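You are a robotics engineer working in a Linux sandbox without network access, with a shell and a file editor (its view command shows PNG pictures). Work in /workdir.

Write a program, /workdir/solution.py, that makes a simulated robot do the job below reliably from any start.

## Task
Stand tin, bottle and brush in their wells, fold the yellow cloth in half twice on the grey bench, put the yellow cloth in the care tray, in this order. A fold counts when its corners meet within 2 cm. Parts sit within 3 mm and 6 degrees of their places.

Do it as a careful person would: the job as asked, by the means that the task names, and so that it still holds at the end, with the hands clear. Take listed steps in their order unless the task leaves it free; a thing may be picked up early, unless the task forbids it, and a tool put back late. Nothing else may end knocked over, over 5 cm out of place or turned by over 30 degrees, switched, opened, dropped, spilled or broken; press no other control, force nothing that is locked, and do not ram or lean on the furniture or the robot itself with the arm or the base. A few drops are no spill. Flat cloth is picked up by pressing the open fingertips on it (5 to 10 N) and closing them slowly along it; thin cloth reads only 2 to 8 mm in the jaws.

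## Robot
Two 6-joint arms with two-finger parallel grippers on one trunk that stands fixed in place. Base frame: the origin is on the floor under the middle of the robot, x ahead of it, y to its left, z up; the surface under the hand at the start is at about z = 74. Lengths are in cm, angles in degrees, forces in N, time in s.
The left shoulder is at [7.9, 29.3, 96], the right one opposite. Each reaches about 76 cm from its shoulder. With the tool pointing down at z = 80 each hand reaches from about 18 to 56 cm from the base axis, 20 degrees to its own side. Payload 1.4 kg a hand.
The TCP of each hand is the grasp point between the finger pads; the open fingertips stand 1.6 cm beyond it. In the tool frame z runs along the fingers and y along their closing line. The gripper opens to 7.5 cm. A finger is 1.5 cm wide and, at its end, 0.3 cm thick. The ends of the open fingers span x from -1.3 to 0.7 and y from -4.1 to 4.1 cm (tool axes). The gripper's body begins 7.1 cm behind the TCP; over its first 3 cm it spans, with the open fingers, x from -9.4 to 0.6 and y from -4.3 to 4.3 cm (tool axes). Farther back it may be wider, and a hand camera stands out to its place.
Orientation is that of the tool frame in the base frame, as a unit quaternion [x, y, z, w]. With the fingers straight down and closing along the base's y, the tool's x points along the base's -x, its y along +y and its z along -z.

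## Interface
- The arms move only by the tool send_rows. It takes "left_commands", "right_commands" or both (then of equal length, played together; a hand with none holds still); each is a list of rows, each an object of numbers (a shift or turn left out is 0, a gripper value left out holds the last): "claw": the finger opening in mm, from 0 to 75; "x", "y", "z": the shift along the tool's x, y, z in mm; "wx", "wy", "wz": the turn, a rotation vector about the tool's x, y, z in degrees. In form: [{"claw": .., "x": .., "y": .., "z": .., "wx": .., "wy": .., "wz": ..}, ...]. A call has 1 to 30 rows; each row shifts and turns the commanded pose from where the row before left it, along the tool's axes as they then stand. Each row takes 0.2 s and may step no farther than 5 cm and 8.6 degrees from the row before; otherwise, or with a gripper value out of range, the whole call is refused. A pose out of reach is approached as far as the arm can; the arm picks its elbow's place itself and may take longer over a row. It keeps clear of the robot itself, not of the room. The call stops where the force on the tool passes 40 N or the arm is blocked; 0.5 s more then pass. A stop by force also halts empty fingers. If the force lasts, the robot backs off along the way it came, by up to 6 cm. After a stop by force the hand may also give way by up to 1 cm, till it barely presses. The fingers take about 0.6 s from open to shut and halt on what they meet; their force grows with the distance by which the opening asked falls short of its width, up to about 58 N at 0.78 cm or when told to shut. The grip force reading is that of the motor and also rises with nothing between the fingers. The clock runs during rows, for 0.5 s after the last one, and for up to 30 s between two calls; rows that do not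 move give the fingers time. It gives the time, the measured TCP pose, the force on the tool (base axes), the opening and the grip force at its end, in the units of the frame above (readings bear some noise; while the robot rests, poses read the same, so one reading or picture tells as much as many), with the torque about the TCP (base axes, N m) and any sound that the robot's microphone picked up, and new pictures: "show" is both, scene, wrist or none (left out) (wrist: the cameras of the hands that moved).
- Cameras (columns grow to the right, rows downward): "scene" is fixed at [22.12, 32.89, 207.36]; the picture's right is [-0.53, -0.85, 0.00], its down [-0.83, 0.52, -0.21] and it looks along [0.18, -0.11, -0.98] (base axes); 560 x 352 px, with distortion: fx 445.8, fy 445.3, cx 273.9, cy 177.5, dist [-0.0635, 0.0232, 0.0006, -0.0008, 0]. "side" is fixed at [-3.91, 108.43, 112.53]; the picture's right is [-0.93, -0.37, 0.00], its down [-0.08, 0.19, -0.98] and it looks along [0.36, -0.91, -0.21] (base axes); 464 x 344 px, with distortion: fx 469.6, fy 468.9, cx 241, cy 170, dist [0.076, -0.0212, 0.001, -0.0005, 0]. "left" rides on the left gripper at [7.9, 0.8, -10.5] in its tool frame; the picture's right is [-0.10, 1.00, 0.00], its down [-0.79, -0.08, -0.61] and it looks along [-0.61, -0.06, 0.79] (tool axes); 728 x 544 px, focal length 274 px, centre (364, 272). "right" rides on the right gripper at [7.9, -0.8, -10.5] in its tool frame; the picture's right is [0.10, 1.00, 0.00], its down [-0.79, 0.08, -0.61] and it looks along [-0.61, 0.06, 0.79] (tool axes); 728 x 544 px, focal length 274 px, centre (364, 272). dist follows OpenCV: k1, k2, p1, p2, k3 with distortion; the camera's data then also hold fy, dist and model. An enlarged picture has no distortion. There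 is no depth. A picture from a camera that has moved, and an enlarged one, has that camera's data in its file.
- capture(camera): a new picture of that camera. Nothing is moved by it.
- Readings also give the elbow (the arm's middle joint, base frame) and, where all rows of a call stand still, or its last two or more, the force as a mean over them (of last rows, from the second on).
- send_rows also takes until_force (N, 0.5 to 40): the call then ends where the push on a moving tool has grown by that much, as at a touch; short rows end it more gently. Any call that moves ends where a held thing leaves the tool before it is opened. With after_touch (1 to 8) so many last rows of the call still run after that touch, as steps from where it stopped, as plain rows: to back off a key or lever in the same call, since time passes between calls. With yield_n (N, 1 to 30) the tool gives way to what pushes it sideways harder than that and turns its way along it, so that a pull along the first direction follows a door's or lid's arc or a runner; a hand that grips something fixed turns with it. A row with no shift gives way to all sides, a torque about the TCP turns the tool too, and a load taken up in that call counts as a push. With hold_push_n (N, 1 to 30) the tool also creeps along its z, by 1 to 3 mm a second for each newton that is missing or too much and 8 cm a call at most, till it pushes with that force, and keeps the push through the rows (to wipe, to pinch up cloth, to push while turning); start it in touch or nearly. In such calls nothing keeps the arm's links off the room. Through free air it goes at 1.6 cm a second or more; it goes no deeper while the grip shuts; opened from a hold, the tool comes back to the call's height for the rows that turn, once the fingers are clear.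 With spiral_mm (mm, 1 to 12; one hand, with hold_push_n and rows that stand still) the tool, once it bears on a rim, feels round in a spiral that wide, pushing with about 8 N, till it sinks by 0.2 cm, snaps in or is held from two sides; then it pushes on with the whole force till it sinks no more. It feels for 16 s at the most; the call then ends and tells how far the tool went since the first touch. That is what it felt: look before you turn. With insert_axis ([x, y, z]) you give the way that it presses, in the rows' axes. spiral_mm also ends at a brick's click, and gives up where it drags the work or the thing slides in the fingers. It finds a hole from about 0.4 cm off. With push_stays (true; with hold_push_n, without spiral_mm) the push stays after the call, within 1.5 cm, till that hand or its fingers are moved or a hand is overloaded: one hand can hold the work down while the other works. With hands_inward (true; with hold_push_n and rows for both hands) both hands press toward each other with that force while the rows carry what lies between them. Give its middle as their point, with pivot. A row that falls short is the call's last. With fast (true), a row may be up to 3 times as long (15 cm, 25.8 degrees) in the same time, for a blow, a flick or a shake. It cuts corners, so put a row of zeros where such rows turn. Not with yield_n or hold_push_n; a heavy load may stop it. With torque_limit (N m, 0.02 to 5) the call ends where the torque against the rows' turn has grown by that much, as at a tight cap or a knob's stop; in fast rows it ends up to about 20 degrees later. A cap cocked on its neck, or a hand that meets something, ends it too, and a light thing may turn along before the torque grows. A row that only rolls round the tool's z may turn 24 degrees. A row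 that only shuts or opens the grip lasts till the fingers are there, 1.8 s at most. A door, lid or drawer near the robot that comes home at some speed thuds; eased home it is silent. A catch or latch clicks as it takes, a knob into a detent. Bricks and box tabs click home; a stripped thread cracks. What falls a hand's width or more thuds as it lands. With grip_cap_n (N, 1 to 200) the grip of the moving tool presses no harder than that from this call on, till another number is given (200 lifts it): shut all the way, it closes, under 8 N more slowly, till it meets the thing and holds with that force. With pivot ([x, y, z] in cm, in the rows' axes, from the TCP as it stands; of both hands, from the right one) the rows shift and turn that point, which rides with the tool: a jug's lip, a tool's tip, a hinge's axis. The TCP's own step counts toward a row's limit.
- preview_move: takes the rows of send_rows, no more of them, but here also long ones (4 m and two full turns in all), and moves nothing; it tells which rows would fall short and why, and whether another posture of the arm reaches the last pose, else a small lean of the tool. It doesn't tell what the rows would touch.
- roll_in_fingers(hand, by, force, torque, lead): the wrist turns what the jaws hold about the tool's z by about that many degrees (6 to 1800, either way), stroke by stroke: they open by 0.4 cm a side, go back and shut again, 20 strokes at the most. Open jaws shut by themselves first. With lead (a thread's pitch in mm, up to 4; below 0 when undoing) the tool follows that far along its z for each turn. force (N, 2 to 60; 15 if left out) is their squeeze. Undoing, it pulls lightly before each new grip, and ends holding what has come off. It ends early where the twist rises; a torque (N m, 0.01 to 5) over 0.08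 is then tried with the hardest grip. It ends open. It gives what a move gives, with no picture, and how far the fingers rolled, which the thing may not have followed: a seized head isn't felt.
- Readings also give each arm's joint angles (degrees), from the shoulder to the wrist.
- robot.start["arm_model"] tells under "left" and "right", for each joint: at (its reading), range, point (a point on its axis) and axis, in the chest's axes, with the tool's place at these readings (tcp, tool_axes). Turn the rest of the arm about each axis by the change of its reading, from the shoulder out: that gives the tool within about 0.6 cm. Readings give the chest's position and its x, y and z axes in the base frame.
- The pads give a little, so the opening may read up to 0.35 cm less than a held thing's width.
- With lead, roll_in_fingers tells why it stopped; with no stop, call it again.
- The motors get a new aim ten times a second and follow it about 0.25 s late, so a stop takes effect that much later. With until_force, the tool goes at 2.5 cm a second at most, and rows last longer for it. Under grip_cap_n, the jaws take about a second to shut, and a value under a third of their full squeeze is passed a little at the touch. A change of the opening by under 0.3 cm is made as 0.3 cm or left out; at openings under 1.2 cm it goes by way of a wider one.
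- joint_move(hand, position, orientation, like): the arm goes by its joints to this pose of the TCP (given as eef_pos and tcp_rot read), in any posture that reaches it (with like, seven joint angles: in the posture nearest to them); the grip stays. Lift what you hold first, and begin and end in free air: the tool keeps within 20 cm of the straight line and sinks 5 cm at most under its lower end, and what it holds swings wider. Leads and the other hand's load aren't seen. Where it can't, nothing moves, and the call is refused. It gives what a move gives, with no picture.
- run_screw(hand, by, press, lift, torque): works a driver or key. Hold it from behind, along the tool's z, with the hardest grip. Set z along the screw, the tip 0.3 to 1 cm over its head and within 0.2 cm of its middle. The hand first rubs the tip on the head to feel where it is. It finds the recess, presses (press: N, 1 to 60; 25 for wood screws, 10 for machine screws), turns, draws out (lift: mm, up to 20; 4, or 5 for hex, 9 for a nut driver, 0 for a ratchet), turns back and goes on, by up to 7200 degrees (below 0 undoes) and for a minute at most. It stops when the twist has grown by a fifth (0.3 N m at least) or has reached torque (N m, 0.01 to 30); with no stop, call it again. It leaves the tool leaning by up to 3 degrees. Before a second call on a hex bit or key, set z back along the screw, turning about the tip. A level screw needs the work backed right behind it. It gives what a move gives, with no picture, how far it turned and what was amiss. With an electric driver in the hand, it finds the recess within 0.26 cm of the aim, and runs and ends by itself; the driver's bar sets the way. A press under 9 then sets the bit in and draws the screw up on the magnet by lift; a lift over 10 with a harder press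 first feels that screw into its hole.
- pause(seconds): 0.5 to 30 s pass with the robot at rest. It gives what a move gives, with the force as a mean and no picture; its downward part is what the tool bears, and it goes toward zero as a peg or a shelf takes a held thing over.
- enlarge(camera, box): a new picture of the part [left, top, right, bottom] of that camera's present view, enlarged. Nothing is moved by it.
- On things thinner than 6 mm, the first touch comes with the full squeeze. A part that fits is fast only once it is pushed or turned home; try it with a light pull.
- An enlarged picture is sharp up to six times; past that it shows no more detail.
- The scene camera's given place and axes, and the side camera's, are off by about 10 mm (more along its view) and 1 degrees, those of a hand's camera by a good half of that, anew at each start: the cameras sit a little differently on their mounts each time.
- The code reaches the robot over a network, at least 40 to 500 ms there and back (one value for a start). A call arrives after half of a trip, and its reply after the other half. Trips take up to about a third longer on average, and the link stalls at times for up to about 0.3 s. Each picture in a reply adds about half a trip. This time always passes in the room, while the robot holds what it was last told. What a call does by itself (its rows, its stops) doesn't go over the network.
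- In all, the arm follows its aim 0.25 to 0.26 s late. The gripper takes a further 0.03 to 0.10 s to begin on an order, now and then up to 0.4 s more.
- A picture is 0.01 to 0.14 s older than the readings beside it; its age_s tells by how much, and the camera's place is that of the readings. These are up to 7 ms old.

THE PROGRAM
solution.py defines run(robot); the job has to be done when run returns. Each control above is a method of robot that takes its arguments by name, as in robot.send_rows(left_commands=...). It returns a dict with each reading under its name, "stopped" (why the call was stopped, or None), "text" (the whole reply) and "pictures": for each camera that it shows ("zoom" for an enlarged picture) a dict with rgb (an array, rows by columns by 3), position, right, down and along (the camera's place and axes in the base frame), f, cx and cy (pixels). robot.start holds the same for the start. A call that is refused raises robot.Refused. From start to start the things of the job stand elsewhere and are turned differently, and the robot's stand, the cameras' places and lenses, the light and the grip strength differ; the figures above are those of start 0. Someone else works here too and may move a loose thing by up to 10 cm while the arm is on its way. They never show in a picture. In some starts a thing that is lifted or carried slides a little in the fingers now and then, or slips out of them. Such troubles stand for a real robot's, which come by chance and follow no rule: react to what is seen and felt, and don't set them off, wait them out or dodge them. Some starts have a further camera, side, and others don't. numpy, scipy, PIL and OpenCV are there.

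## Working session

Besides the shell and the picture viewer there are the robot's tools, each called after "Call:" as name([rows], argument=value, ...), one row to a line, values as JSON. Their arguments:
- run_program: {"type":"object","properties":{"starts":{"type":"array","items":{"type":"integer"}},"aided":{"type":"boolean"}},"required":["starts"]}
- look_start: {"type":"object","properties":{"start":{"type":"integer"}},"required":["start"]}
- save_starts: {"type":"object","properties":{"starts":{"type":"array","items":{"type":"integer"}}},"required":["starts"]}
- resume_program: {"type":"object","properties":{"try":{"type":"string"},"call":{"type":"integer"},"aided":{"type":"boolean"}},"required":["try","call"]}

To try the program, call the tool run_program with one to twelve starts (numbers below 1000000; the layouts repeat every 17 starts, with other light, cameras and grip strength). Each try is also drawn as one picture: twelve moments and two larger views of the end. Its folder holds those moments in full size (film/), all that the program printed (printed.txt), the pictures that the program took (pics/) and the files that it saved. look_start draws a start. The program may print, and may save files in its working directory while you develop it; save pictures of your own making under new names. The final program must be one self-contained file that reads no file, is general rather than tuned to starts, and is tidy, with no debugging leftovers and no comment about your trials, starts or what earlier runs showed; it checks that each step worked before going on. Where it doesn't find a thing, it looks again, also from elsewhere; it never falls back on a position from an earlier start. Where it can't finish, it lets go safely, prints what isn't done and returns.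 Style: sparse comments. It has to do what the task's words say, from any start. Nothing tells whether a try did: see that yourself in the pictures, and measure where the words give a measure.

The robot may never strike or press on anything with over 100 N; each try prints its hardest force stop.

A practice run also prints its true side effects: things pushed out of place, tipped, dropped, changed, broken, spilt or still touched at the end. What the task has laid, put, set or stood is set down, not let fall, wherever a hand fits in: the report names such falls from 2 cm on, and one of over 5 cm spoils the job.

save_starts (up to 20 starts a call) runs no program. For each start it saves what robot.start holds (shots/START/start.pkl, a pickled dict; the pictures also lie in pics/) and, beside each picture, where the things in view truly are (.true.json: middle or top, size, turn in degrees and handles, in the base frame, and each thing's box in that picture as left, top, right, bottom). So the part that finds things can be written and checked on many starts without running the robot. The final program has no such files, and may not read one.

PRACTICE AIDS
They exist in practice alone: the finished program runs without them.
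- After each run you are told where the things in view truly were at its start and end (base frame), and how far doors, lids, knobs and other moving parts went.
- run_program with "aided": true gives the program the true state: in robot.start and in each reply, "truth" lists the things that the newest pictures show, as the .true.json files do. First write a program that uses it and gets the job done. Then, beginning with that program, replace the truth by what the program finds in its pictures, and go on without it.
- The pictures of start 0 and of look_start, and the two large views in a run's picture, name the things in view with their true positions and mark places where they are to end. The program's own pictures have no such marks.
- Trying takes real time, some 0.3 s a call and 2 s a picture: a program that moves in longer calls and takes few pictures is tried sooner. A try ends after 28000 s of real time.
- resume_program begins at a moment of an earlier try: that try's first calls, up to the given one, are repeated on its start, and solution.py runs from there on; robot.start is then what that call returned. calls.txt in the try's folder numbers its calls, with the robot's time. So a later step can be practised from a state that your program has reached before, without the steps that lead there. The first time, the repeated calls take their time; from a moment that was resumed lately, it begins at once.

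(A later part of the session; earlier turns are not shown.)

```bash
cd /workdir && cat src/d_arm.py src/e_rig.py
```

```text
# ---------------------------------------------------------------- the arms

FINGERTIP = np.array([0.1, 0.0, 1.6])
FINGER_BACK = np.array([[0.65, 0.31, 1.3], [0.64, 0.74, -1.1], [0.65, 2.355, -5.0]])
FINGER_FRONT = np.array([[-0.74, 0, 1.3], [-1.98, 0, -0.2], [-3.12, 0, -2.2], [-4.03, 0, -3.6]])
FINGER_END = np.array([[0.64, 0.1, 1.6], [0.64, 0.2, 1.6]])
MOUNT_DOUBT = np.array([0.5, 0.5, 0.5, 0.35, 0.35, 0.9])


def tip_pose(point, rotation):
    """The tool pose that puts the middle of the fingertips at this point."""
    return frame(rotation, np.asarray(point) - rotation @ FINGERTIP)


def tip_of(pose):
    return apply(pose, FINGERTIP)


def finger_edges(opening):
    model = []
    for side in (-1, 1):
        mirror = np.array([1, side, 1])
        for line, outward, count in ((FINGER_BACK, (0, 1, 0), 9), (FINGER_FRONT, (0, -1, 0), 4), (FINGER_END, UP, 4)):
            line = (line + [0, opening / 2, 0]) * mirror
            for start, end in zip(line, line[1:]):
                points = np.linspace(start, end, count + 2)[1:-1]
                model.append(edges(points, unit(end - start), outward * mirror, (0.15, 0.15, 0.15)))
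    return np.concatenate(model)


def hand_blocks(opening):
    """Convex pieces that cover the gripper, in the tool's frame."""
    blocks = [np.array([[x, y, z] for x in (-9.5, 0.9) for y in (-6.3, 6.3) for z in (-5.4, -14)])]
    tip = [[0.85, -0.15, 1.8], [0.85, 0.5, 1.8], [-0.8, -0.15, 1.8], [-0.8, 0.5, 1.8]]
    waist = [[0.85, -0.15, -1.1], [0.85, 0.95, -1.1], [-2.8, -0.15, -1.1], [-2.8, 0.95, -1.1]]
    root = [[0.85, -0.15, -6.0], [0.85, 3.0, -6.0], [-6.2, -0.15, -6.0], [-6.2, 3.0, -6.0]]
    for piece in (tip + waist, waist + root):
        blocks += [(np.array(piece) + [0, opening / 2, 0]) * [1, side, 1] for side in (-1, 1)]
    return blocks


class Arm:
    """One arm's geometry, and how its true pose differs from the pose that it reads."""

    # Joint offsets, the base's turn and shift, and the camera's turn and shift on its mount.
    USUAL = np.r_[np.zeros(6), 0.1, -0.7, 0.1, 0, 0, -0.2, np.zeros(6)]
    DOUBT = np.r_[0.5, 0.6, 0.6, 4.0, 2.0, 3.0, 0.25, 0.6, 1.5, 3.0, 3.0, 0.6]
    PLAY = np.array([0.15, 0.15, 0.15, 0.2, 0.2, 0.2])
    SAG = np.array([0, 0, 0, 0.07, 0.1, 0])
    # How far each joint stays behind its aim by friction.
    LAG = np.array([0.15, 1.1, 0.65, 0.55, 0.65, 0.5])

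    def __init__(self, name, start):
        self.name, self.side = name, 1.0 if name == "left" else -1.0
        self.foot = np.array(start["arm_model"][name]["point"][0]) + start["chest position"]
        self.shoulder_height = start["arm_model"][name]["point"][1][2] + start["chest position"][2]
        self.update(start)
        self.restart(self.read)
        self.mount = inverse(self.read) @ stated_pose(start["pictures"][name])
        self.errors = self.USUAL.copy()
        self.mount_guess, self.mount_weight = np.zeros(6), np.diag(1 / MOUNT_DOUBT)
        self.sightings = []

    def update(self, reply):
        self.read = frame(Rotation.from_quat(reply[self.name + "_tcp_rot"]).as_matrix(), reply[self.name + "_eef_pos"])
        self.opening = reply[self.name + "_grip_width"]
        self.squeezing = reply[self.name + "_gripper_force"] > 10
        self.force = np.array(reply[self.name + "_ft_force"])
        self.torque = np.array(reply[self.name + "_ft_torque"])

    def restart(self, read, sure=True):
        """Takes the robot's aim to be this pose. The goal is where the reading is meant to be."""
        self.aim, self.goal, self.lead, self.sure = read, read, np.zeros(6), sure

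    def joints(self, pose):
        """The six joints' angles, axes and places for a tool pose as read."""
        wrist, along = apply(pose, [-4.43, 0, -16.6]), pose[:3, 2]
        swing = bearing(wrist - self.foot)
        ahead, across = np.r_[heading(swing), 0], np.r_[heading(swing + 90), 0]
        nose = unit(np.cross(along, across))
        knuckle = wrist + 7.4 * np.cross(nose, across)
        shoulder = np.r_[self.foot[:2] + 2.0 * ahead[:2], self.shoulder_height]
        out, up = (knuckle - shoulder) @ ahead, knuckle[2] - shoulder[2]
        bend = np.arccos(np.clip((out ** 2 + up ** 2 - 26.4 ** 2 - 25.22 ** 2) / (2 * 26.4 * 25.22), -1, 1))
        lift = np.arctan2(out, up) - np.arctan2(25.22 * np.sin(bend), 26.4 + 25.22 * np.cos(bend))
        elbow = shoulder + 26.4 * (np.sin(lift) * ahead + np.cos(lift) * UP)
        pitch = np.arctan2(-nose[2], nose @ ahead) + np.pi - lift - bend
        roll = np.arctan2(-pose[:3, 0] @ np.cross(nose, along), -pose[:3, 0] @ nose)
        angles = np.degrees([np.radians(swing), lift, bend, pitch, np.arcsin(along @ across), roll])
        angles += [0, 0, 13.76, -13.76, 0, 0]
        return angles, [UP, across, across, across, nose, -along], [self.foot, shoulder, elbow, knuckle, wrist, wrist]

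    def angles(self, pose):
        return self.joints(pose)[0]

    def turned(self, pose, angles, sag=np.zeros(6)):
        """The pose after the joints have turned by these angles, and given way to the hand's weight."""
        _, axes, places = self.joints(pose)
        weight, total = apply(pose, [-4.2, 0, -12.5]), np.eye(4)
        for axis, place, angle, give in zip(axes, places, angles, sag):
            lever = weight - place
            total = total @ about(place, np.r_[axis * (angle + give * (lever[0] * axis[1] - lever[1] * axis[0])), 0, 0, 0])
        return total @ pose

    def as_true(self, read, errors):
        return about(self.foot, errors[6:12]) @ self.turned(read, errors[:6], self.SAG)

    @property
    def pose(self):
        return self.as_true(self.read, self.errors)

    @property
    def camera_on_tool(self):
        return self.mount @ about(np.zeros(3), self.errors[12:])

    def as_read(self, pose):
        read = pose
        for _ in range(3):
            read = read @ inverse(self.as_true(read, self.errors)) @ pose
        return frame(nearest_rotation(read[:3, :3]), read[:3, 3])

    def reaches(self, pose, margin=1.0):
        swing, lift, bend, pitch, yaw, roll = self.angles(self.as_read(pose))
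        return (22 + 14 * margin < bend < 174 - 6 * margin and abs(pitch) < 87 - 5 * margin
                and abs(roll) < 116 - 8 * margin and abs(yaw) < 60 and lift > -40 and abs(swing) < 100)

    def aim_for(self, pose):
        """The aim that brings the tool on to this true pose, each joint being led against its friction."""
        read = self.as_read(pose)
        self.lead = np.clip(self.lead + 4 * (self.angles(read) - self.angles(self.goal)), -self.LAG, self.LAG)
        self.goal = read
        return self.turned(read, self.lead)

    def corrected_aim(self):
        """The aim that takes out what each joint still misses of the goal."""
        miss = self.angles(self.goal) - self.angles(self.read)
        way = np.sign(miss)
        lead = way * np.clip(way * (self.lead + miss), 0.6 * self.LAG, self.LAG + 1.0)
        self.lead = np.where(np.abs(miss) > 0.1, lead, self.lead)
        return self.turned(self.goal, self.lead)

    def miss(self):
        """How far the tool is from its goal, in cm and in degrees."""
        change = change_of(self.read[:3, 3], self.goal @ inverse(self.read))
        return norm(change[3:]), norm(change[:3])

    def row_to(self, aim):
        step = inverse(self.aim) @ aim
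        share = min(1.0, 4.9 / max(norm(step[:3, 3]), 1e-9), 8.5 / max(norm(turn_vector(step[:3, :3])), 1e-9))
        step = between(np.eye(4), step, share)
        self.aim = self.aim @ step
        values = np.r_[10 * step[:3, 3], turn_vector(step[:3, :3])]
        return dict(zip(("x", "y", "z", "wx", "wy", "wz"), values.round(4).tolist()))

    def arc_to(self, pose):
        """The path to a pose along which all joints turn evenly."""
        angles = self.angles(self.as_read(pose)) - self.angles(self.goal)
        return [self.as_true(self.turned(self.goal, share * angles), self.errors) for share in (0.2, 0.4, 0.6, 0.8)] + [pose]

    def toward(self, place):
        return bearing(np.asarray(place)[:2] - self.foot[:2])

    def fit_fingers(self, view, opening):
        """Finds the camera's place on its mount from the outline of the fingers."""
        view.pose = np.eye(4)
        model, pivot = finger_edges(opening), self.mount[:3, 3]
        fits = []
        for x, y, z in np.mgrid[-0.5:0.6:0.5, -0.5:0.6:0.5, -1.4:1.5:1.4].reshape(3, -1).T:
            guess = inverse(self.mount @ frame(place=[x, y, z]))
            fits.append(Fit(view, guess, lambda eye: model, [0.6] * 3 + [1.0] * 3, (14, 9, 6, 4, 3, 3), pivot))
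        best = max(fits, key=lambda fit: fit.hits)
        if best.share < 0.6:
            return False
        self.mount_guess = change_of(np.zeros(3), inverse(self.mount) @ inverse(best.pose))
        self.mount_weight = np.diag(1 / np.array([0.2, 0.3, 0.3, 0.06, 0.06, 0.08]))
        self.calibrate()
        return True

    def add_sighting(self, read, camera, fit, guess, pivot):
        """Notes where a fit of the tray puts the camera at this reading."""
        _, axes, places = self.joints(read)
        to_tray = inverse(guess)
        play = np.array([change_of(pivot, to_tray @ about(place, np.r_[axis * angle, 0, 0, 0]) @ guess)
                         for axis, place, angle in zip(axes, places, self.PLAY)])
        spread = np.linalg.inv(fit.information + 1e-3 * np.eye(6)) + play.T @ play + 0.03 ** 2 * np.eye(6)
        self.sightings.append((read, camera, guess, pivot, np.linalg.cholesky(np.linalg.inv(spread)).T))
        self.calibrate()

    def calibrate(self):
        def misses(errors):
            on_tool = self.mount @ about(np.zeros(3), errors[12:])
            out = [(errors - self.USUAL)[:12] / self.DOUBT, self.mount_weight @ (errors[12:] - self.mount_guess)]
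            for read, camera, tray, pivot, weight in self.sightings[:6] + self.sightings[6:][-6:]:
                expected = self.as_true(read, errors) @ on_tool
                out.append(weight @ change_of(pivot, inverse(tray) @ expected @ inverse(camera) @ tray))
            return np.concatenate(out)

        self.errors = least_squares(misses, self.errors, loss="soft_l1", f_scale=2.5, max_nfev=4).x


def stated_pose(picture):
    axes = np.array([picture["right"], picture["down"], picture["along"]], float).T
    return frame(nearest_rotation(axes), picture["position"])


# ---------------------------------------------------------------- moving and looking

class Rig:
    """The robot, moved along paths of true poses."""

    def __init__(self, robot):
        self.robot = robot
        self.arms = self.left, self.right = Arm("left", robot.start), Arm("right", robot.start)
        self.tray = self.overhead = None

    def note(self, reply):
        for arm in self.arms:
            arm.update(reply)

    def play(self, aims, openings=None, **options):
        """Sends the arms through their aims and openings, row by row. Returns why it stopped, or None."""
        for first in range(0, len(next(iter(aims.values()))), 30):
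            commands = {}
            for arm, poses in aims.items():
                rows = [arm.row_to(pose) for pose in poses[first:first + 30]]
                for row, opening in zip(rows, (openings or {}).get(arm, [])[first:]):
                    row["claw"] = round(10 * float(opening), 2)
                commands[arm.name + "_commands"] = rows
            reply = self.robot.send_rows(**commands, **options)
            self.note(reply)
            if reply["stopped"]:
                for arm in aims:
                    arm.restart(arm.read)
                return reply["stopped"]
        return None

    def move(self, paths, step=3.0, rest=3, opening=None, **options):
        """Moves the arms in step along straight lines through their lists of poses."""
        aims = {arm: [] for arm in paths}
        last = {arm: arm.as_true(arm.goal, arm.errors) for arm in paths}
        for poses in zip(*paths.values()):
            changes = [inverse(last[arm]) @ pose for arm, pose in zip(paths, poses)]
            count = max(max(norm(c[:3, 3]) / step, norm(turn_vector(c[:3, :3])) / 6.5) for c in changes)
            for arm, pose in zip(paths, poses):
                shares = np.linspace(0, 1, int(count) + 2)[1:]
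                aims[arm] += [arm.aim_for(between(last[arm], pose, share)) for share in shares]
                last[arm] = pose
        aims = {arm: poses + poses[-1:] * rest for arm, poses in aims.items()}
        return self.play(aims, None if opening is None else {arm: [opening] for arm in paths}, **options)

    def settle(self, arms, near=0.15, level=0.35, tries=4):
        """Brings the tools to their goals, to so many cm and degrees."""
        for _ in range(tries):
            off = [arm for arm in arms if (np.array(arm.miss()) > (near, level)).any()]
            if not off or self.play({arm: [arm.corrected_aim()] * 3 for arm in off}):
                break

    def grip(self, arms, openings, **options):
        """Sets the fingers to these openings, one after the other."""
        return self.play({arm: [arm.aim] * len(openings) for arm in arms}, {arm: openings for arm in arms}, **options)

    def jump(self, arm, pose):
        """Goes through free air by the joints, which also makes the robot's aim known."""
        read = arm.as_read(pose)
        swing, lift, bend, pitch, yaw, roll = arm.angles(read)
        like = [-arm.side * swing, lift, 0.0, bend, pitch, 90 + arm.side * yaw, arm.side * roll]
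        try:
            self.note(self.robot.joint_move(hand=arm.name, position=read[:3, 3].tolist(), like=[float(a) for a in like],
                                            orientation=Rotation.from_matrix(read[:3, :3]).as_quat().tolist()))
        except self.robot.Refused:
            self.move({arm: arm.arc_to(pose)}, step=4.0)
            return
        arm.restart(read)
        self.play({arm: [read] * 2})

    def look(self, arm):
        view = View(self.robot.capture(camera=arm.name)["pictures"][arm.name], arm.pose @ arm.camera_on_tool)
        for block in hand_blocks(arm.opening):
            view.hide(block, arm.pose)
        return view

    def overview(self, middle, half):
        """An enlarged view, from the scene camera, of the bench around a place."""
        picture, pose = self.overhead
        whole = View(picture, pose)
        around = whole.pixels(middle + half * np.c_[heading(np.arange(0, 360, 30)).T, np.zeros(12)])
        box = np.r_[np.clip(around.min(0), 0, whole.size - 20), np.clip(around.max(0), 20, whole.size)]
        return View(self.robot.enlarge(camera="scene", box=[int(v) for v in box])["pictures"]["zoom"], pose)

    def sight_tray(self, arm, view):
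        """Calibrates the arm on the tray in this view, and corrects the view's pose."""
        eye = apply(inverse(self.tray), view.pose[:3, 3])
        doubt = np.array([4.0, 4.0, 4.0, 2.5, 2.5, 1.2]) / (1 + len(arm.sightings[:5]))
        guess = self.tray if len(arm.sightings) > 4 else align_tray(view, self.tray, eye, doubt)
        fit = Fit(view, guess, tray_edges, [2, 2, 2, 1, 1, 1], (12, 8, 5, 3, 3), eye)
        if fit.hits < 120 or fit.share < 0.45:
            return False
        view.pose = self.tray @ inverse(fit.pose) @ view.pose
        arm.add_sighting(arm.read, view.pose, fit, self.tray, eye)
        return True


def within_reach(arm, place, yaw, lean, roll=0.0):
    """The pose nearest to this one that the arm reaches, by leaning more or else staying short."""
    inward = unit(np.r_[arm.foot[:2] - place[:2], 0])
    for short in np.arange(0, 40, 2.0):
        for extra in np.arange(0, max(36 - lean, 1), 5.0):
            pose = frame(pointing(yaw, lean + extra) @ turn([roll, 0, 0]), place + short * inward)
            if arm.reaches(pose):
                return pose
    raise Unfinished("no pose within the %s arm's reach" % arm.name)


def carried(arm, rotation, point):
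    """The pose with the fingertips at this point that leans least from this rotation to be in reach."""
    axis = np.r_[heading(arm.toward(point) + 90), 0]
    for margin in (1.0, 0.2):
        for lean in sorted(np.arange(-20, 51, 2.5), key=lambda lean: abs(lean - 0.1)):
            pose = tip_pose(point, turn(-lean * axis) @ rotation)
            if arm.reaches(pose, margin):
                return pose
    raise Unfinished("a place is out of the %s arm's reach" % arm.name)


def park(rig, arm):
    swing = 70 if arm is rig.left else -35
    pose = frame(pointing(swing, 10), np.r_[arm.foot[:2] + 23 * heading(swing), BENCH + 22])
    if norm(arm.pose[:3, 3] - pose[:3, 3]) > 4:
        rig.jump(arm, pose)


def locate_tray(rig):
    for attempt in range(3):
        picture = rig.robot.capture(camera="scene")["pictures"]["scene"]
        matrix = np.array([[picture["f"], 0, picture["cx"]], [0, picture.get("fy", picture["f"]), picture["cy"]], [0, 0, 1]])
        square = np.array([matrix[0], [0, picture["f"], picture["cy"]], matrix[2]])
        straight = cv2.undistort(np.asarray(picture["rgb"]), matrix, np.array(picture.get("dist", np.zeros(5))), None, square)
        view = View(dict(picture, rgb=straight), stated_pose(picture))
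        fit = Fit(view, search_tray(view), tray_edges, [1, 1, 3, 1, 1, 1], (5, 4, 3, 2, 2))
        if fit.share > 0.3:
            rig.tray = flat(*fit.pose[:2, 3], bearing(fit.pose[:3, 0]))
            rig.overhead = picture, rig.tray @ inverse(fit.pose) @ view.pose
            return
        for arm in rig.arms:
            park(rig, arm)
    raise Unfinished("the tray was not found")


def find_tray_again(rig):
    for arm in rig.arms:
        park(rig, arm)
    view = rig.overview(rig.tray[:3, 3], 35)
    fit = Fit(view, search_tray(view), tray_edges, [0.3, 0.3, 3, 1, 1, 0.2], (9, 6, 4, 3, 3))
    if fit.share < 0.3:
        raise Unfinished("the tray was not found")
    rig.tray = flat(*fit.pose[:2, 3], bearing(fit.pose[:3, 0]))


def tray_in(rig, view):
    """The tray's pose as a hand's camera sees it from close by, or None."""
    eye = apply(inverse(rig.tray), view.pose[:3, 3])

    def best_from(guess):
        starts = [guess @ flat(*step * axis, 0, 0) for axis in np.eye(2) for step in (-1.2, -0.6, 0.6, 1.2)] + [guess]
        return max((Fit(view, start, tray_edges, [0.7, 0.7, 1, 0.5, 0.5, 0.3], (12, 8, 5, 3, 3), eye) for start in starts),
                   key=lambda fit: fit.hits)

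    fit = best_from(rig.tray)
    if fit.share < 0.75:
        guess = align_tray(view, rig.tray, np.zeros(3), np.array([0.2, 0.2, 4, 2, 2, 0.1]))
        fit = max(fit, best_from(guess), key=lambda fit: fit.hits)
    if fit.hits < 40 or fit.share < 0.55:
        return None
    if norm((fit.pose - rig.tray)[:2, 3]) > 0.9:
        rig.tray = flat(*fit.pose[:2, 3], bearing(fit.pose[:3, 0]))
    return fit.pose


# Poses for calibration: the tool's place from the tray's middle, its yaw, lean and roll.
SURVEY = {
    "right": [(-8, -5, 20, 10, 25, 0), (-5, -12, 15, 65, 15, 8), (4, -6, 15, 5, 25, -8), (-6, 4, 15, -35, 20, 0),
              (-12, -8, 14, 15, 35, 0), (0, -6, 14, -10, 0, 0), (-4, -6, 17, 40, 30, -6), (-8, -2, 15, -15, 20, 8)],
    "left": [(-6, 8, 20, -55, 30, 0), (-12, 10, 14, -30, 35, 8), (2, 12, 14, -100, 25, -8), (-14, -2, 15, 0, 25, 0),
             (-2, 22, 12, -85, 30, 0), (-12, 16, 11, -10, 5, 0), (-6, 10, 16, -70, 30, 6), (-10, 6, 14, -20, 25, -6)],
}


def survey(rig, arm):
    """Calibrates an arm from pictures of the tray and of its own fingers."""
    brightest = None
    for x, y, height, yaw, lean, roll in SURVEY[arm.name]:
        rig.jump(arm, within_reach(arm, rig.tray[:3, 3] + [x, y, height], yaw, lean, roll))
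        view = rig.look(arm)
        rig.sight_tray(arm, view)
        brightest = view.rgb if brightest is None else np.maximum(brightest, view.rgb)
        if len(arm.sightings) == 6:
            break
    if len(arm.sightings) < 4:
        raise Unfinished("the %s arm could not be calibrated" % arm.name)
    view.rgb, view.hidden = brightest, np.zeros_like(view.hidden)
    arm.fit_fingers(view, arm.opening)
```

```bash
cd /workdir && cat src/f_parts.py src/g_handling.py
```

```text
# ---------------------------------------------------------------- seeing the parts

TO_LIGHT, TO_DARK, OFF_WOOD = (0.8, 0.0, 0.0), (-0.8, 0.0, 0.0), (-0.7, 0.0, 0.7)


def ring(radius, z, eye, side, contrast, count=36):
    """A level circle's edges: those that face the eye (side 1), the others (-1) or all (0)."""
    shape = circle(radius, count)
    rows = level_edges(shape, z, contrast)
    return rows[faces(shape, eye) == (side > 0)] if side else rows


def flanks(radius, low, high, eye):
    spread = np.degrees(np.arccos(radius / max(norm(eye[:2]), radius)))
    outward = np.repeat(np.c_[heading(bearing(eye) + np.array([-spread, spread])).T, [0, 0]], 4, axis=0)
    return edges(radius * outward + np.tile(np.linspace(low, high, 4), 2)[:, None] * UP, UP, outward, TO_LIGHT)


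def tin_edges(eye):
    return np.concatenate([ring(2.13, 2.4, eye, 0, TO_LIGHT), ring(2.32, 2.4, eye, 0, TO_DARK),
                           ring(2.715, 0.08, eye, 1, TO_LIGHT), ring(2.755, 2.31, eye, -1, TO_LIGHT),
                           flanks(2.73, 0.4, 2.0, eye)])


def bottle_edges(eye):
    return np.concatenate([ring(1.64, 1.35, eye, 1, TO_LIGHT), ring(1.64, 3.89, eye, 1, TO_DARK),
                           ring(0.92, 5.34, eye, 1, TO_LIGHT, 24), ring(0.92, 6.7, eye, -1, TO_LIGHT, 24),
                           flanks(1.64, 1.5, 3.5, eye), flanks(0.92, 5.7, 6.5, eye)])


def brush_edges(eye):
    core, normals = rectangle((4.07, 1.175), 0.25)
    ahead = ((eye[:2] - core) * normals).sum(1)
    out, up = 0.42 * unit(np.c_[np.full(len(core), eye[2] - 2), -ahead]).T
    wood = level_edges((core + out[:, None] * normals, normals), np.where(ahead > 0, 1.44, 2.28) + up, OFF_WOOD)
    feet, normals = rectangle((4.36, 1.44), 0.4)
    return np.r_[wood, level_edges((feet, normals), 0, TO_LIGHT)[((eye[:2] - feet) * normals).sum(1) > 0.3 * eye[2]]]


def is_dark(rgb):
    return (rgb.max(-1) < 0.6) & ~is_brown(rgb)


def is_wood(rgb):
    red, green, blue = np.moveaxis(rgb, -1, 0)
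    return (red > 1.12 * green) & (blue < 0.88 * green) & (blue > 0.48 * green) & (green > 0.4)


class Part:
    """A thing that goes in a well. Its frame lies in the middle of its underside, with x along it."""

    def __init__(self, name, size, grip, well, rim, edges_from, has_colour):
        self.name, (self.length, self.width, self.height), self.grip = name, size, grip
        self.seat, self.depth = flat(*well, 0, TRAY_FLOOR), rim - TRAY_FLOOR
        self.edges_from, self.has_colour = edges_from, has_colour
        self.round = self.length == self.width
        self.pose = self.home = None

    def hull(self):
        outline = (circle(self.width / 2, 16) if self.round else rectangle((self.length / 2, self.width / 2), 0.8))[0]
        return np.concatenate([np.c_[outline, np.full(len(outline), z)] for z in (0, self.height)])

    def merit(self, view, pose):
        points, _, outward, contrast = np.split(self.edges_from(apply(inverse(pose), view.pose[:3, 3])), 4, axis=1)
        inner, outer = (view.pixels(points + side * outward, pose) for side in (-0.3, 0.3))
        step = ((view.colours(outer) - view.colours(inner)) * contrast).sum(1)
        return np.mean(np.clip(step, -0.05, 0.2) * view.shows(inner) * view.shows(outer))

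    def fit(self, view, guesses, doubt, share=0.6):
        """The best of the fits from these guesses, or None."""
        scale = np.clip(view.focal / norm(guesses[0][:3, 3] - view.pose[:3, 3]) / 18, 0.5, 1.0)
        reaches, middle = [int(scale * reach + 1) for reach in (8, 5, 3, 2, 2)], self.height / 2 * UP
        best = max((Fit(view, guess, self.edges_from, doubt, reaches, middle) for guess in guesses), key=lambda fit: fit.hits)
        return best.pose if best.share > share and best.hits > 22 else None

    def search(self, view, middle, radius, tray, on_tray=False):
        """The pose of the part, standing near a place on the bench or on the tray, or None."""
        level = BENCH + on_tray * TRAY_FLOOR
        plan = Plan(view, middle[:2] - radius, middle[:2] + radius, level + self.height, 0.5)
        size = int(1.3 * self.width) | 1
        crowd = cv2.blur((self.has_colour(plan.rgb) & plan.seen).astype(np.float32), (size, size)) > 0.35
        pale = cv2.blur(((plan.rgb.min(-1) > 0.5) & plan.seen).astype(np.float32), (21, 21)) > 0.25
        beyond = beyond_tray(tray, plan.places)
        places = plan.places[crowd & (beyond < -1 if on_tray else pale & (beyond > 1))]
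        yaws = [0] if self.round else range(0, 180, 30)
        if len(places) == 0:
            return None
        poses = [flat(*place, yaw, level) for place in places[::1 + len(places) * len(yaws) // 3000] for yaw in yaws]
        merits, guesses = np.array([self.merit(view, pose) for pose in poses]), []
        for index in np.argsort(-merits)[:4]:
            nearby = [poses[index] @ flat(x, y, yaw, 0) for x, y in np.mgrid[-0.6:0.7:0.3, -0.6:0.7:0.3].reshape(2, -1).T
                      for yaw in ([0] if self.round else (-12, -6, 0, 6, 12))]
            guesses.append(max(nearby, key=lambda pose: self.merit(view, pose)))
        pose = self.fit(view, guesses, [1, 1, 8, 0.6, 0.6, 0.15])
        if pose is None:
            tilts = [about(self.height * UP, np.r_[12 * heading(way), 0, 0, 0, 0.4]) for way in range(0, 360, 90)]
            pose = self.fit(view, [guess @ tilt for guess in guesses[:2] for tilt in tilts], [12, 12, 8, 1, 1, 0.6], 0.7)
        return pose

    def seen_near(self, view, guess):
        """The pose of the part where it is within a centimetre of the guess, or None."""
        tilt = 0.5 if abs(guess[2, 3] - BENCH) < 0.3 else 5.0
        steps = [(0, 0, 0), (0.5, 0, 0), (-0.5, 0, 0), (0, 0.5, 0), (0, -0.5, 0), (0, 0, 0.5), (0, 0, -0.5)]
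        return self.fit(view, [shifted(guess, step) for step in steps], [tilt, tilt, 3, 0.4, 0.4, 0.3], 0.5)

    def seen_held(self, view, tool, held):
        """The part's pose in the tool's frame after it may have slid in the fingers, or None."""
        tilt = 5.0 if self.round else 0.6
        guesses = [shifted(tool @ held, along * tool[:3, 0] - down * UP)
                   for down in (0, 0.5, -0.5, 1.0, 1.5, 2.0) for along in (0, 0.5, -0.5)]
        pose = self.fit(view, guesses, [tilt, tilt, 3, 0.4, 0.4, 0.3], 0.5)
        return None if pose is None else inverse(tool) @ pose


def make_parts():
    return [Part("tin", (5.6, 5.6, 2.4), 1.15, TIN_WELL, 1.33, tin_edges, is_dark),
            Part("bottle", (3.2, 3.2, 6.8), 2.6, BOTTLE_WELL, 1.5, bottle_edges, is_dark),
            Part("brush", (9.0, 3.2, 2.8), 1.3, BRUSH_WELL, 1.3, brush_edges, is_wood)]


# ---------------------------------------------------------------- standing the parts in their wells

SAFE_HEIGHT, CARRY_HEIGHT, HOVER, SPARE_OPENING = 10.0, 4.2, 0.5, 1.9
LOOKOUTS = [(-20, 0), (-20, 16), (-18, -15), (-6, -8), (-6, 10), (-26, 6), (4, -18)]


def spot(rig, view, part, middle, radius):
    for on_tray in (False, True):
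        pose = part.search(view, middle, radius, rig.tray, on_tray)
        if pose is not None:
            return pose
    return None


def find_part(rig, part, parts):
    arm = rig.right
    for x, y in LOOKOUTS:
        place = rig.tray[:3, 3] + [x, y, 20]
        place[0] = max(place[0], 29)
        rig.jump(arm, within_reach(arm, place, arm.toward(place) / 2, 5))
        view = rig.look(arm)
        for other in parts:
            if other.pose is None:
                other.pose = spot(rig, view, other, place, 30)
        if part.pose is not None:
            return
    raise Unfinished("the %s was not found standing" % part.name)


def pose_at_well(rig, part):
    """The yaw and the least lean with which the hand reaches the part's well."""
    well = rig.tray @ part.seat
    yaw = rig.right.toward(well[:3, 3])
    if not part.round:
        yaw += wrap(bearing(well[:3, 0]) - yaw, 180)
    for lean in range(5, 41, 5):
        poses = [tip_pose(well[:3, 3] + (part.grip + height) * UP, pointing(yaw, lean)) for height in (-0.5, 5)]
        if all(map(rig.right.reaches, poses)):
            return yaw, lean
    raise Unfinished("the %s's well is out of reach" % part.name)


def room_for_hand(rig, pose, part, parts):
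    """The least distance from the open fingers and the camera to the bench, the tray and the other parts."""
    half = (part.width + SPARE_OPENING) / 2
    hand = apply(pose, [[x, side * (half + 0.4), z] for x, z in ((0.7, 1.6), (-0.8, 1.6), (-2, 0)) for side in (-1, 1)]
                 + [[x, y, -9.5] for x in (7, 10) for y in (-3, 0, 2)])
    height, beyond = hand[:, 2] - BENCH, beyond_tray(rig.tray, hand)
    room = [np.maximum(np.abs(beyond + 0.3) - 0.3, height - TRAY_TOP).min(), (height + 0.6 * (beyond > 0)).min()]
    for other in parts:
        if other is not part and other.pose is not None:
            local = apply(inverse(other.pose), hand)
            local[:, 0] = np.maximum(np.abs(local[:, 0]) - (other.length - other.width) / 2, 0)
            room.append(np.maximum(np.hypot(*local[:, :2].T) - other.width / 2, local[:, 2] - other.height).min())
    return min(room)


def grip_pose(rig, part, parts):
    """The grip that leaves most room, is square to the part and suits its well best."""
    arm, middle = rig.right, apply(part.pose, part.grip * UP)
    lean, natural = pose_at_well(rig, part)[1], arm.toward(middle)
    yaws = natural + np.arange(-90, 91, 10) if part.round else bearing(part.pose[:3, 0]) + np.array([0, 180])
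    tilt = np.degrees(np.cross(UP, part.pose[:3, 2]))
    options = []
    for yaw in yaws:
        for extra in (0, 5, 10, 20, -10, -20, -30):
            pose = tip_pose(middle, turn(tilt) @ pointing(yaw, lean + extra))
            if arm.reaches(pose) and arm.reaches(shifted(pose, 5 * UP), 0.3):
                cost = abs(wrap(yaw - natural)) / 100 + (extra / 10 if extra >= 0 else 1 - extra / 30) + 2 * abs(pose[2, 1])
                options.append((cost - 4 * min(room_for_hand(rig, pose, part, parts), 1.2), pose))
    if not options:
        raise Unfinished("the %s is out of reach" % part.name)
    return min(options, key=lambda option: option[0])[1]


def raised(arm, pose, height):
    """The pose with the fingertips at this height, leaning outward as far as the arm needs."""
    return carried(arm, pose[:3, :3], on_bench(tip_of(pose), height))


def go_above(rig, arm, pose):
    """Brings an empty hand above a pose, by a way that passes over everything on the bench."""
    if tip_of(arm.pose)[2] < BENCH + SAFE_HEIGHT - 1:
        rig.move({arm: [raised(arm, arm.pose, SAFE_HEIGHT)]}, step=2.0)
    change = change_of(arm.pose[:3, 3], pose @ inverse(arm.pose))
    if norm(change[:3]) > 40 or norm(change[3:]) > 22 or not arm.sure:
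        rig.jump(arm, raised(arm, pose, SAFE_HEIGHT + 5))
    rig.move({arm: [raised(arm, pose, SAFE_HEIGHT)]})


def pick_up(rig, part, parts):
    """Grips the part where it stands. Returns its pose in the tool's frame, or None if it must be tried anew."""
    arm, grip = rig.right, grip_pose(rig, part, parts)
    go_above(rig, arm, grip)
    for height in (part.height - part.grip + 1.3, 0):
        rig.move({arm: [shifted(grip, height * UP)]}, step=1.5, opening=part.width + SPARE_OPENING)
        rig.settle([arm])
        view, before = rig.look(arm), part.pose
        part.pose = part.seen_near(view, before)
        if part.pose is None:
            part.pose = spot(rig, view, part, before[:3, 3], 15)
        if part.pose is None or norm(part.pose[:3, 3] - before[:3, 3]) > 1.5:
            return None
        spin = 0 if part.round else wrap(bearing(part.pose[:3, 0]) - bearing(before[:3, 0]), 180)
        grip = tip_pose(apply(part.pose, part.grip * UP), turn([0, 0, spin]) @ grip[:3, :3])
    if norm(tip_of(arm.pose) - tip_of(grip)) > 0.3:
        rig.move({arm: [grip]})
        rig.settle([arm])
    rig.grip([arm], [0] * 7, grip_cap_n=40)
    if not holds(arm, part):
        return None
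    held = inverse(arm.pose) @ part.pose
    seen = part.seen_held(rig.look(arm), arm.pose, held)
    return shifted(held, [0, -held[1, 3], 0]) if seen is None else seen


def holds(arm, part):
    return abs(arm.opening - part.width + 0.1) < 0.5


def in_well(part, pose, tray):
    """The pose that a part would have in its well, turned no more than is needed."""
    well = tray @ part.seat
    yaw = bearing((inverse(well) @ pose)[:3, 0])
    return well @ flat(0, 0, yaw if part.round else 180 * round(yaw / 180), 0)


def is_seated(part, pose, tray):
    outline = part.hull()[:len(part.hull()) // 2]
    off = apply(inverse(in_well(part, pose, tray)) @ pose, outline) - outline
    return off[:, 2].max() < 0.6 * part.depth and off[:, 2].mean() < 0.3 and np.hypot(*off[:, :2].T).max() < 0.5


def tray_behind(rig, view, part, pose, parts):
    """The tray's pose from what the parts leave in sight of it, or None."""
    for other in parts:
        if other.pose is not None:
            view.hide(1.05 * other.hull(), pose if other is part else other.pose)
    return tray_in(rig, view)


def upright_at(rig, part, held, place, fixed):
    """The pose in which the hand can best stand the held part at a place, or None. A fixed brush keeps its line."""
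    arm, options = rig.right, []
    for yaw in range(0, 360, 180 if fixed and not part.round else 10):
        pose = place @ flat(0, 0, yaw, 0)
        hand = pose @ inverse(held)
        if apply(hand, [10, 0, -9.5])[2] > BENCH + 3 and all(arm.reaches(shifted(hand, z * UP), 0.5) for z in (-0.5, 4)):
            options.append((abs(wrap(bearing(hand[:3, 1]) - 90 - arm.toward(place[:3, 3]))), pose))
    return min(options, key=lambda option: option[0])[1] if options else None


def carry(rig, part, held, goals):
    """Lifts the held part and takes it low over these poses. Returns whether it is still held."""
    arm = rig.right
    if not arm.sure:
        rig.jump(arm, arm.pose)

    def lift_needed():
        return BENCH + CARRY_HEIGHT - apply(arm.pose @ held, part.hull())[:, 2].min()

    for attempt in range(3):
        if lift_needed() > 0.7 and holds(arm, part):
            rig.move({arm: [raised(arm, arm.pose, tip_of(arm.pose)[2] - BENCH + lift_needed())]}, step=1.5, rest=2)
    for pose in goals:
        if not holds(arm, part) or lift_needed() > 1.2:
            return False
        rig.move({arm: [shifted(pose, (BENCH + CARRY_HEIGHT - pose[2, 3]) * UP) @ inverse(held)]}, step=2.0, rest=2)
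        rig.settle([arm], 0.4, 1.5, 2)
    return holds(arm, part)


def lower_into_well(rig, part, held, parts):
    """Sets the held part down in its well. Returns its pose in the tool's frame, and whether the well was seen."""
    arm, tray = rig.right, rig.tray

    def measured():
        nonlocal held, tray
        view = rig.look(arm)
        seen = part.seen_held(view, arm.pose, held)
        held = held if seen is None else seen
        tray = tray_behind(rig, view, part, arm.pose @ held, parts)
        return tray is not None and holds(arm, part)

    def from_seat(height):
        return shifted(in_well(part, arm.pose @ held, tray), height * UP) @ inverse(held)

    for attempt in range(5):
        if not measured():
            return held, False
        miss = change_of((arm.pose @ held)[:3, 3], from_seat(part.depth + HOVER) @ inverse(arm.pose))
        if norm(miss[3:5]) > 2.5 and not carry(rig, part, held, [from_seat(0) @ held]):
            return held, False
        if attempt == 4 or attempt and norm(miss[3:5]) < 0.1 and norm(miss[:3]) < 2:
            break
        rig.move({arm: [from_seat(part.depth + HOVER + 0.3 * (attempt == 0))]}, step=1.0)
        rig.settle([arm], 0.08)
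    rig.move({arm: [from_seat(-0.3)]}, step=0.4)
    if measured() and not is_seated(part, arm.pose @ held, tray):
        rig.play({arm: [arm.aim] * 5}, hold_push_n=8, spiral_mm=5, insert_axis=(-UP @ arm.aim[:3, :3]).tolist())
        arm.restart(arm.read, sure=False)
    return held, True


def let_part_go(rig, part):
    arm = rig.right
    if not arm.sure:
        rig.jump(arm, arm.pose)
    rig.grip([arm], [part.width + 1.2] * 3)
    rig.move({arm: [raised(arm, arm.pose, tip_of(arm.pose)[2] - BENCH + part.height - part.grip + 3)]}, step=1.0)


def put_back(rig, part, held):
    """Stands the held part where it was first found. Returns its pose in the tool's frame."""
    arm, home = rig.right, upright_at(rig, part, held, part.home, False)
    if home is not None and carry(rig, part, held, [home]):
        seen = part.seen_held(rig.look(arm), arm.pose, held)
        held = held if seen is None else seen
        rig.move({arm: [shifted(home, -0.2 * UP) @ inverse(held)]}, step=0.8)
    elif holds(arm, part):
        rig.move({arm: [shifted(arm.pose, -CARRY_HEIGHT * UP)]}, step=0.5, until_force=6)
    return held


def try_to_seat(rig, part, parts):
    """Takes the part to its well once, and notes where it is afterwards."""
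    arm, held = rig.right, pick_up(rig, part, parts)
    if held is None:
        rig.grip([arm], [part.width + SPARE_OPENING] * 2)
        return
    goal, down = upright_at(rig, part, held, rig.tray @ part.seat, True), False
    if goal is not None:
        # The brush comes in lengthwise, past the bottle.
        direct = part.round or beyond_tray(rig.tray, part.pose[:3, 3]) < 0
        if carry(rig, part, held, [goal] if direct else [shifted(goal, -13 * rig.tray[:3, 0]), goal]):
            held, down = lower_into_well(rig, part, held, parts)
    lost_tray = goal is not None and holds(arm, part) and not down
    if holds(arm, part) and not down:
        held = put_back(rig, part, held)
    place = arm.pose @ held
    let_part_go(rig, part)
    view = rig.look(arm)
    part.pose = part.seen_near(view, in_well(part, place, rig.tray)) if down else None
    if part.pose is None:
        part.pose = spot(rig, view, part, place[:3, 3], 15)
    if lost_tray:
        go_above(rig, arm, arm.pose)
        find_tray_again(rig)
    elif down and part.pose is not None:
        tray = tray_behind(rig, view, part, part.pose, parts)
        part.pose = part.pose if tray is None else rig.tray @ inverse(tray) @ part.pose


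def stand_in_well(rig, part, parts):
    for attempt in range(8):
        if part.pose is None:
            go_above(rig, rig.right, rig.right.pose)
            find_part(rig, part, parts)
        if is_seated(part, part.pose, rig.tray):
            return
        if part.pose[2, 2] > 0.99 and beyond_tray(rig.tray, part.pose[:3, 3]) > part.length / 2 or part.home is None:
            part.home = flat(*part.pose[:2, 3], bearing(part.pose[:3, 0]))
        try_to_seat(rig, part, parts)
    if part.pose is None or not is_seated(part, part.pose, rig.tray):
        raise Unfinished("the %s could not be stood in its well" % part.name)
```

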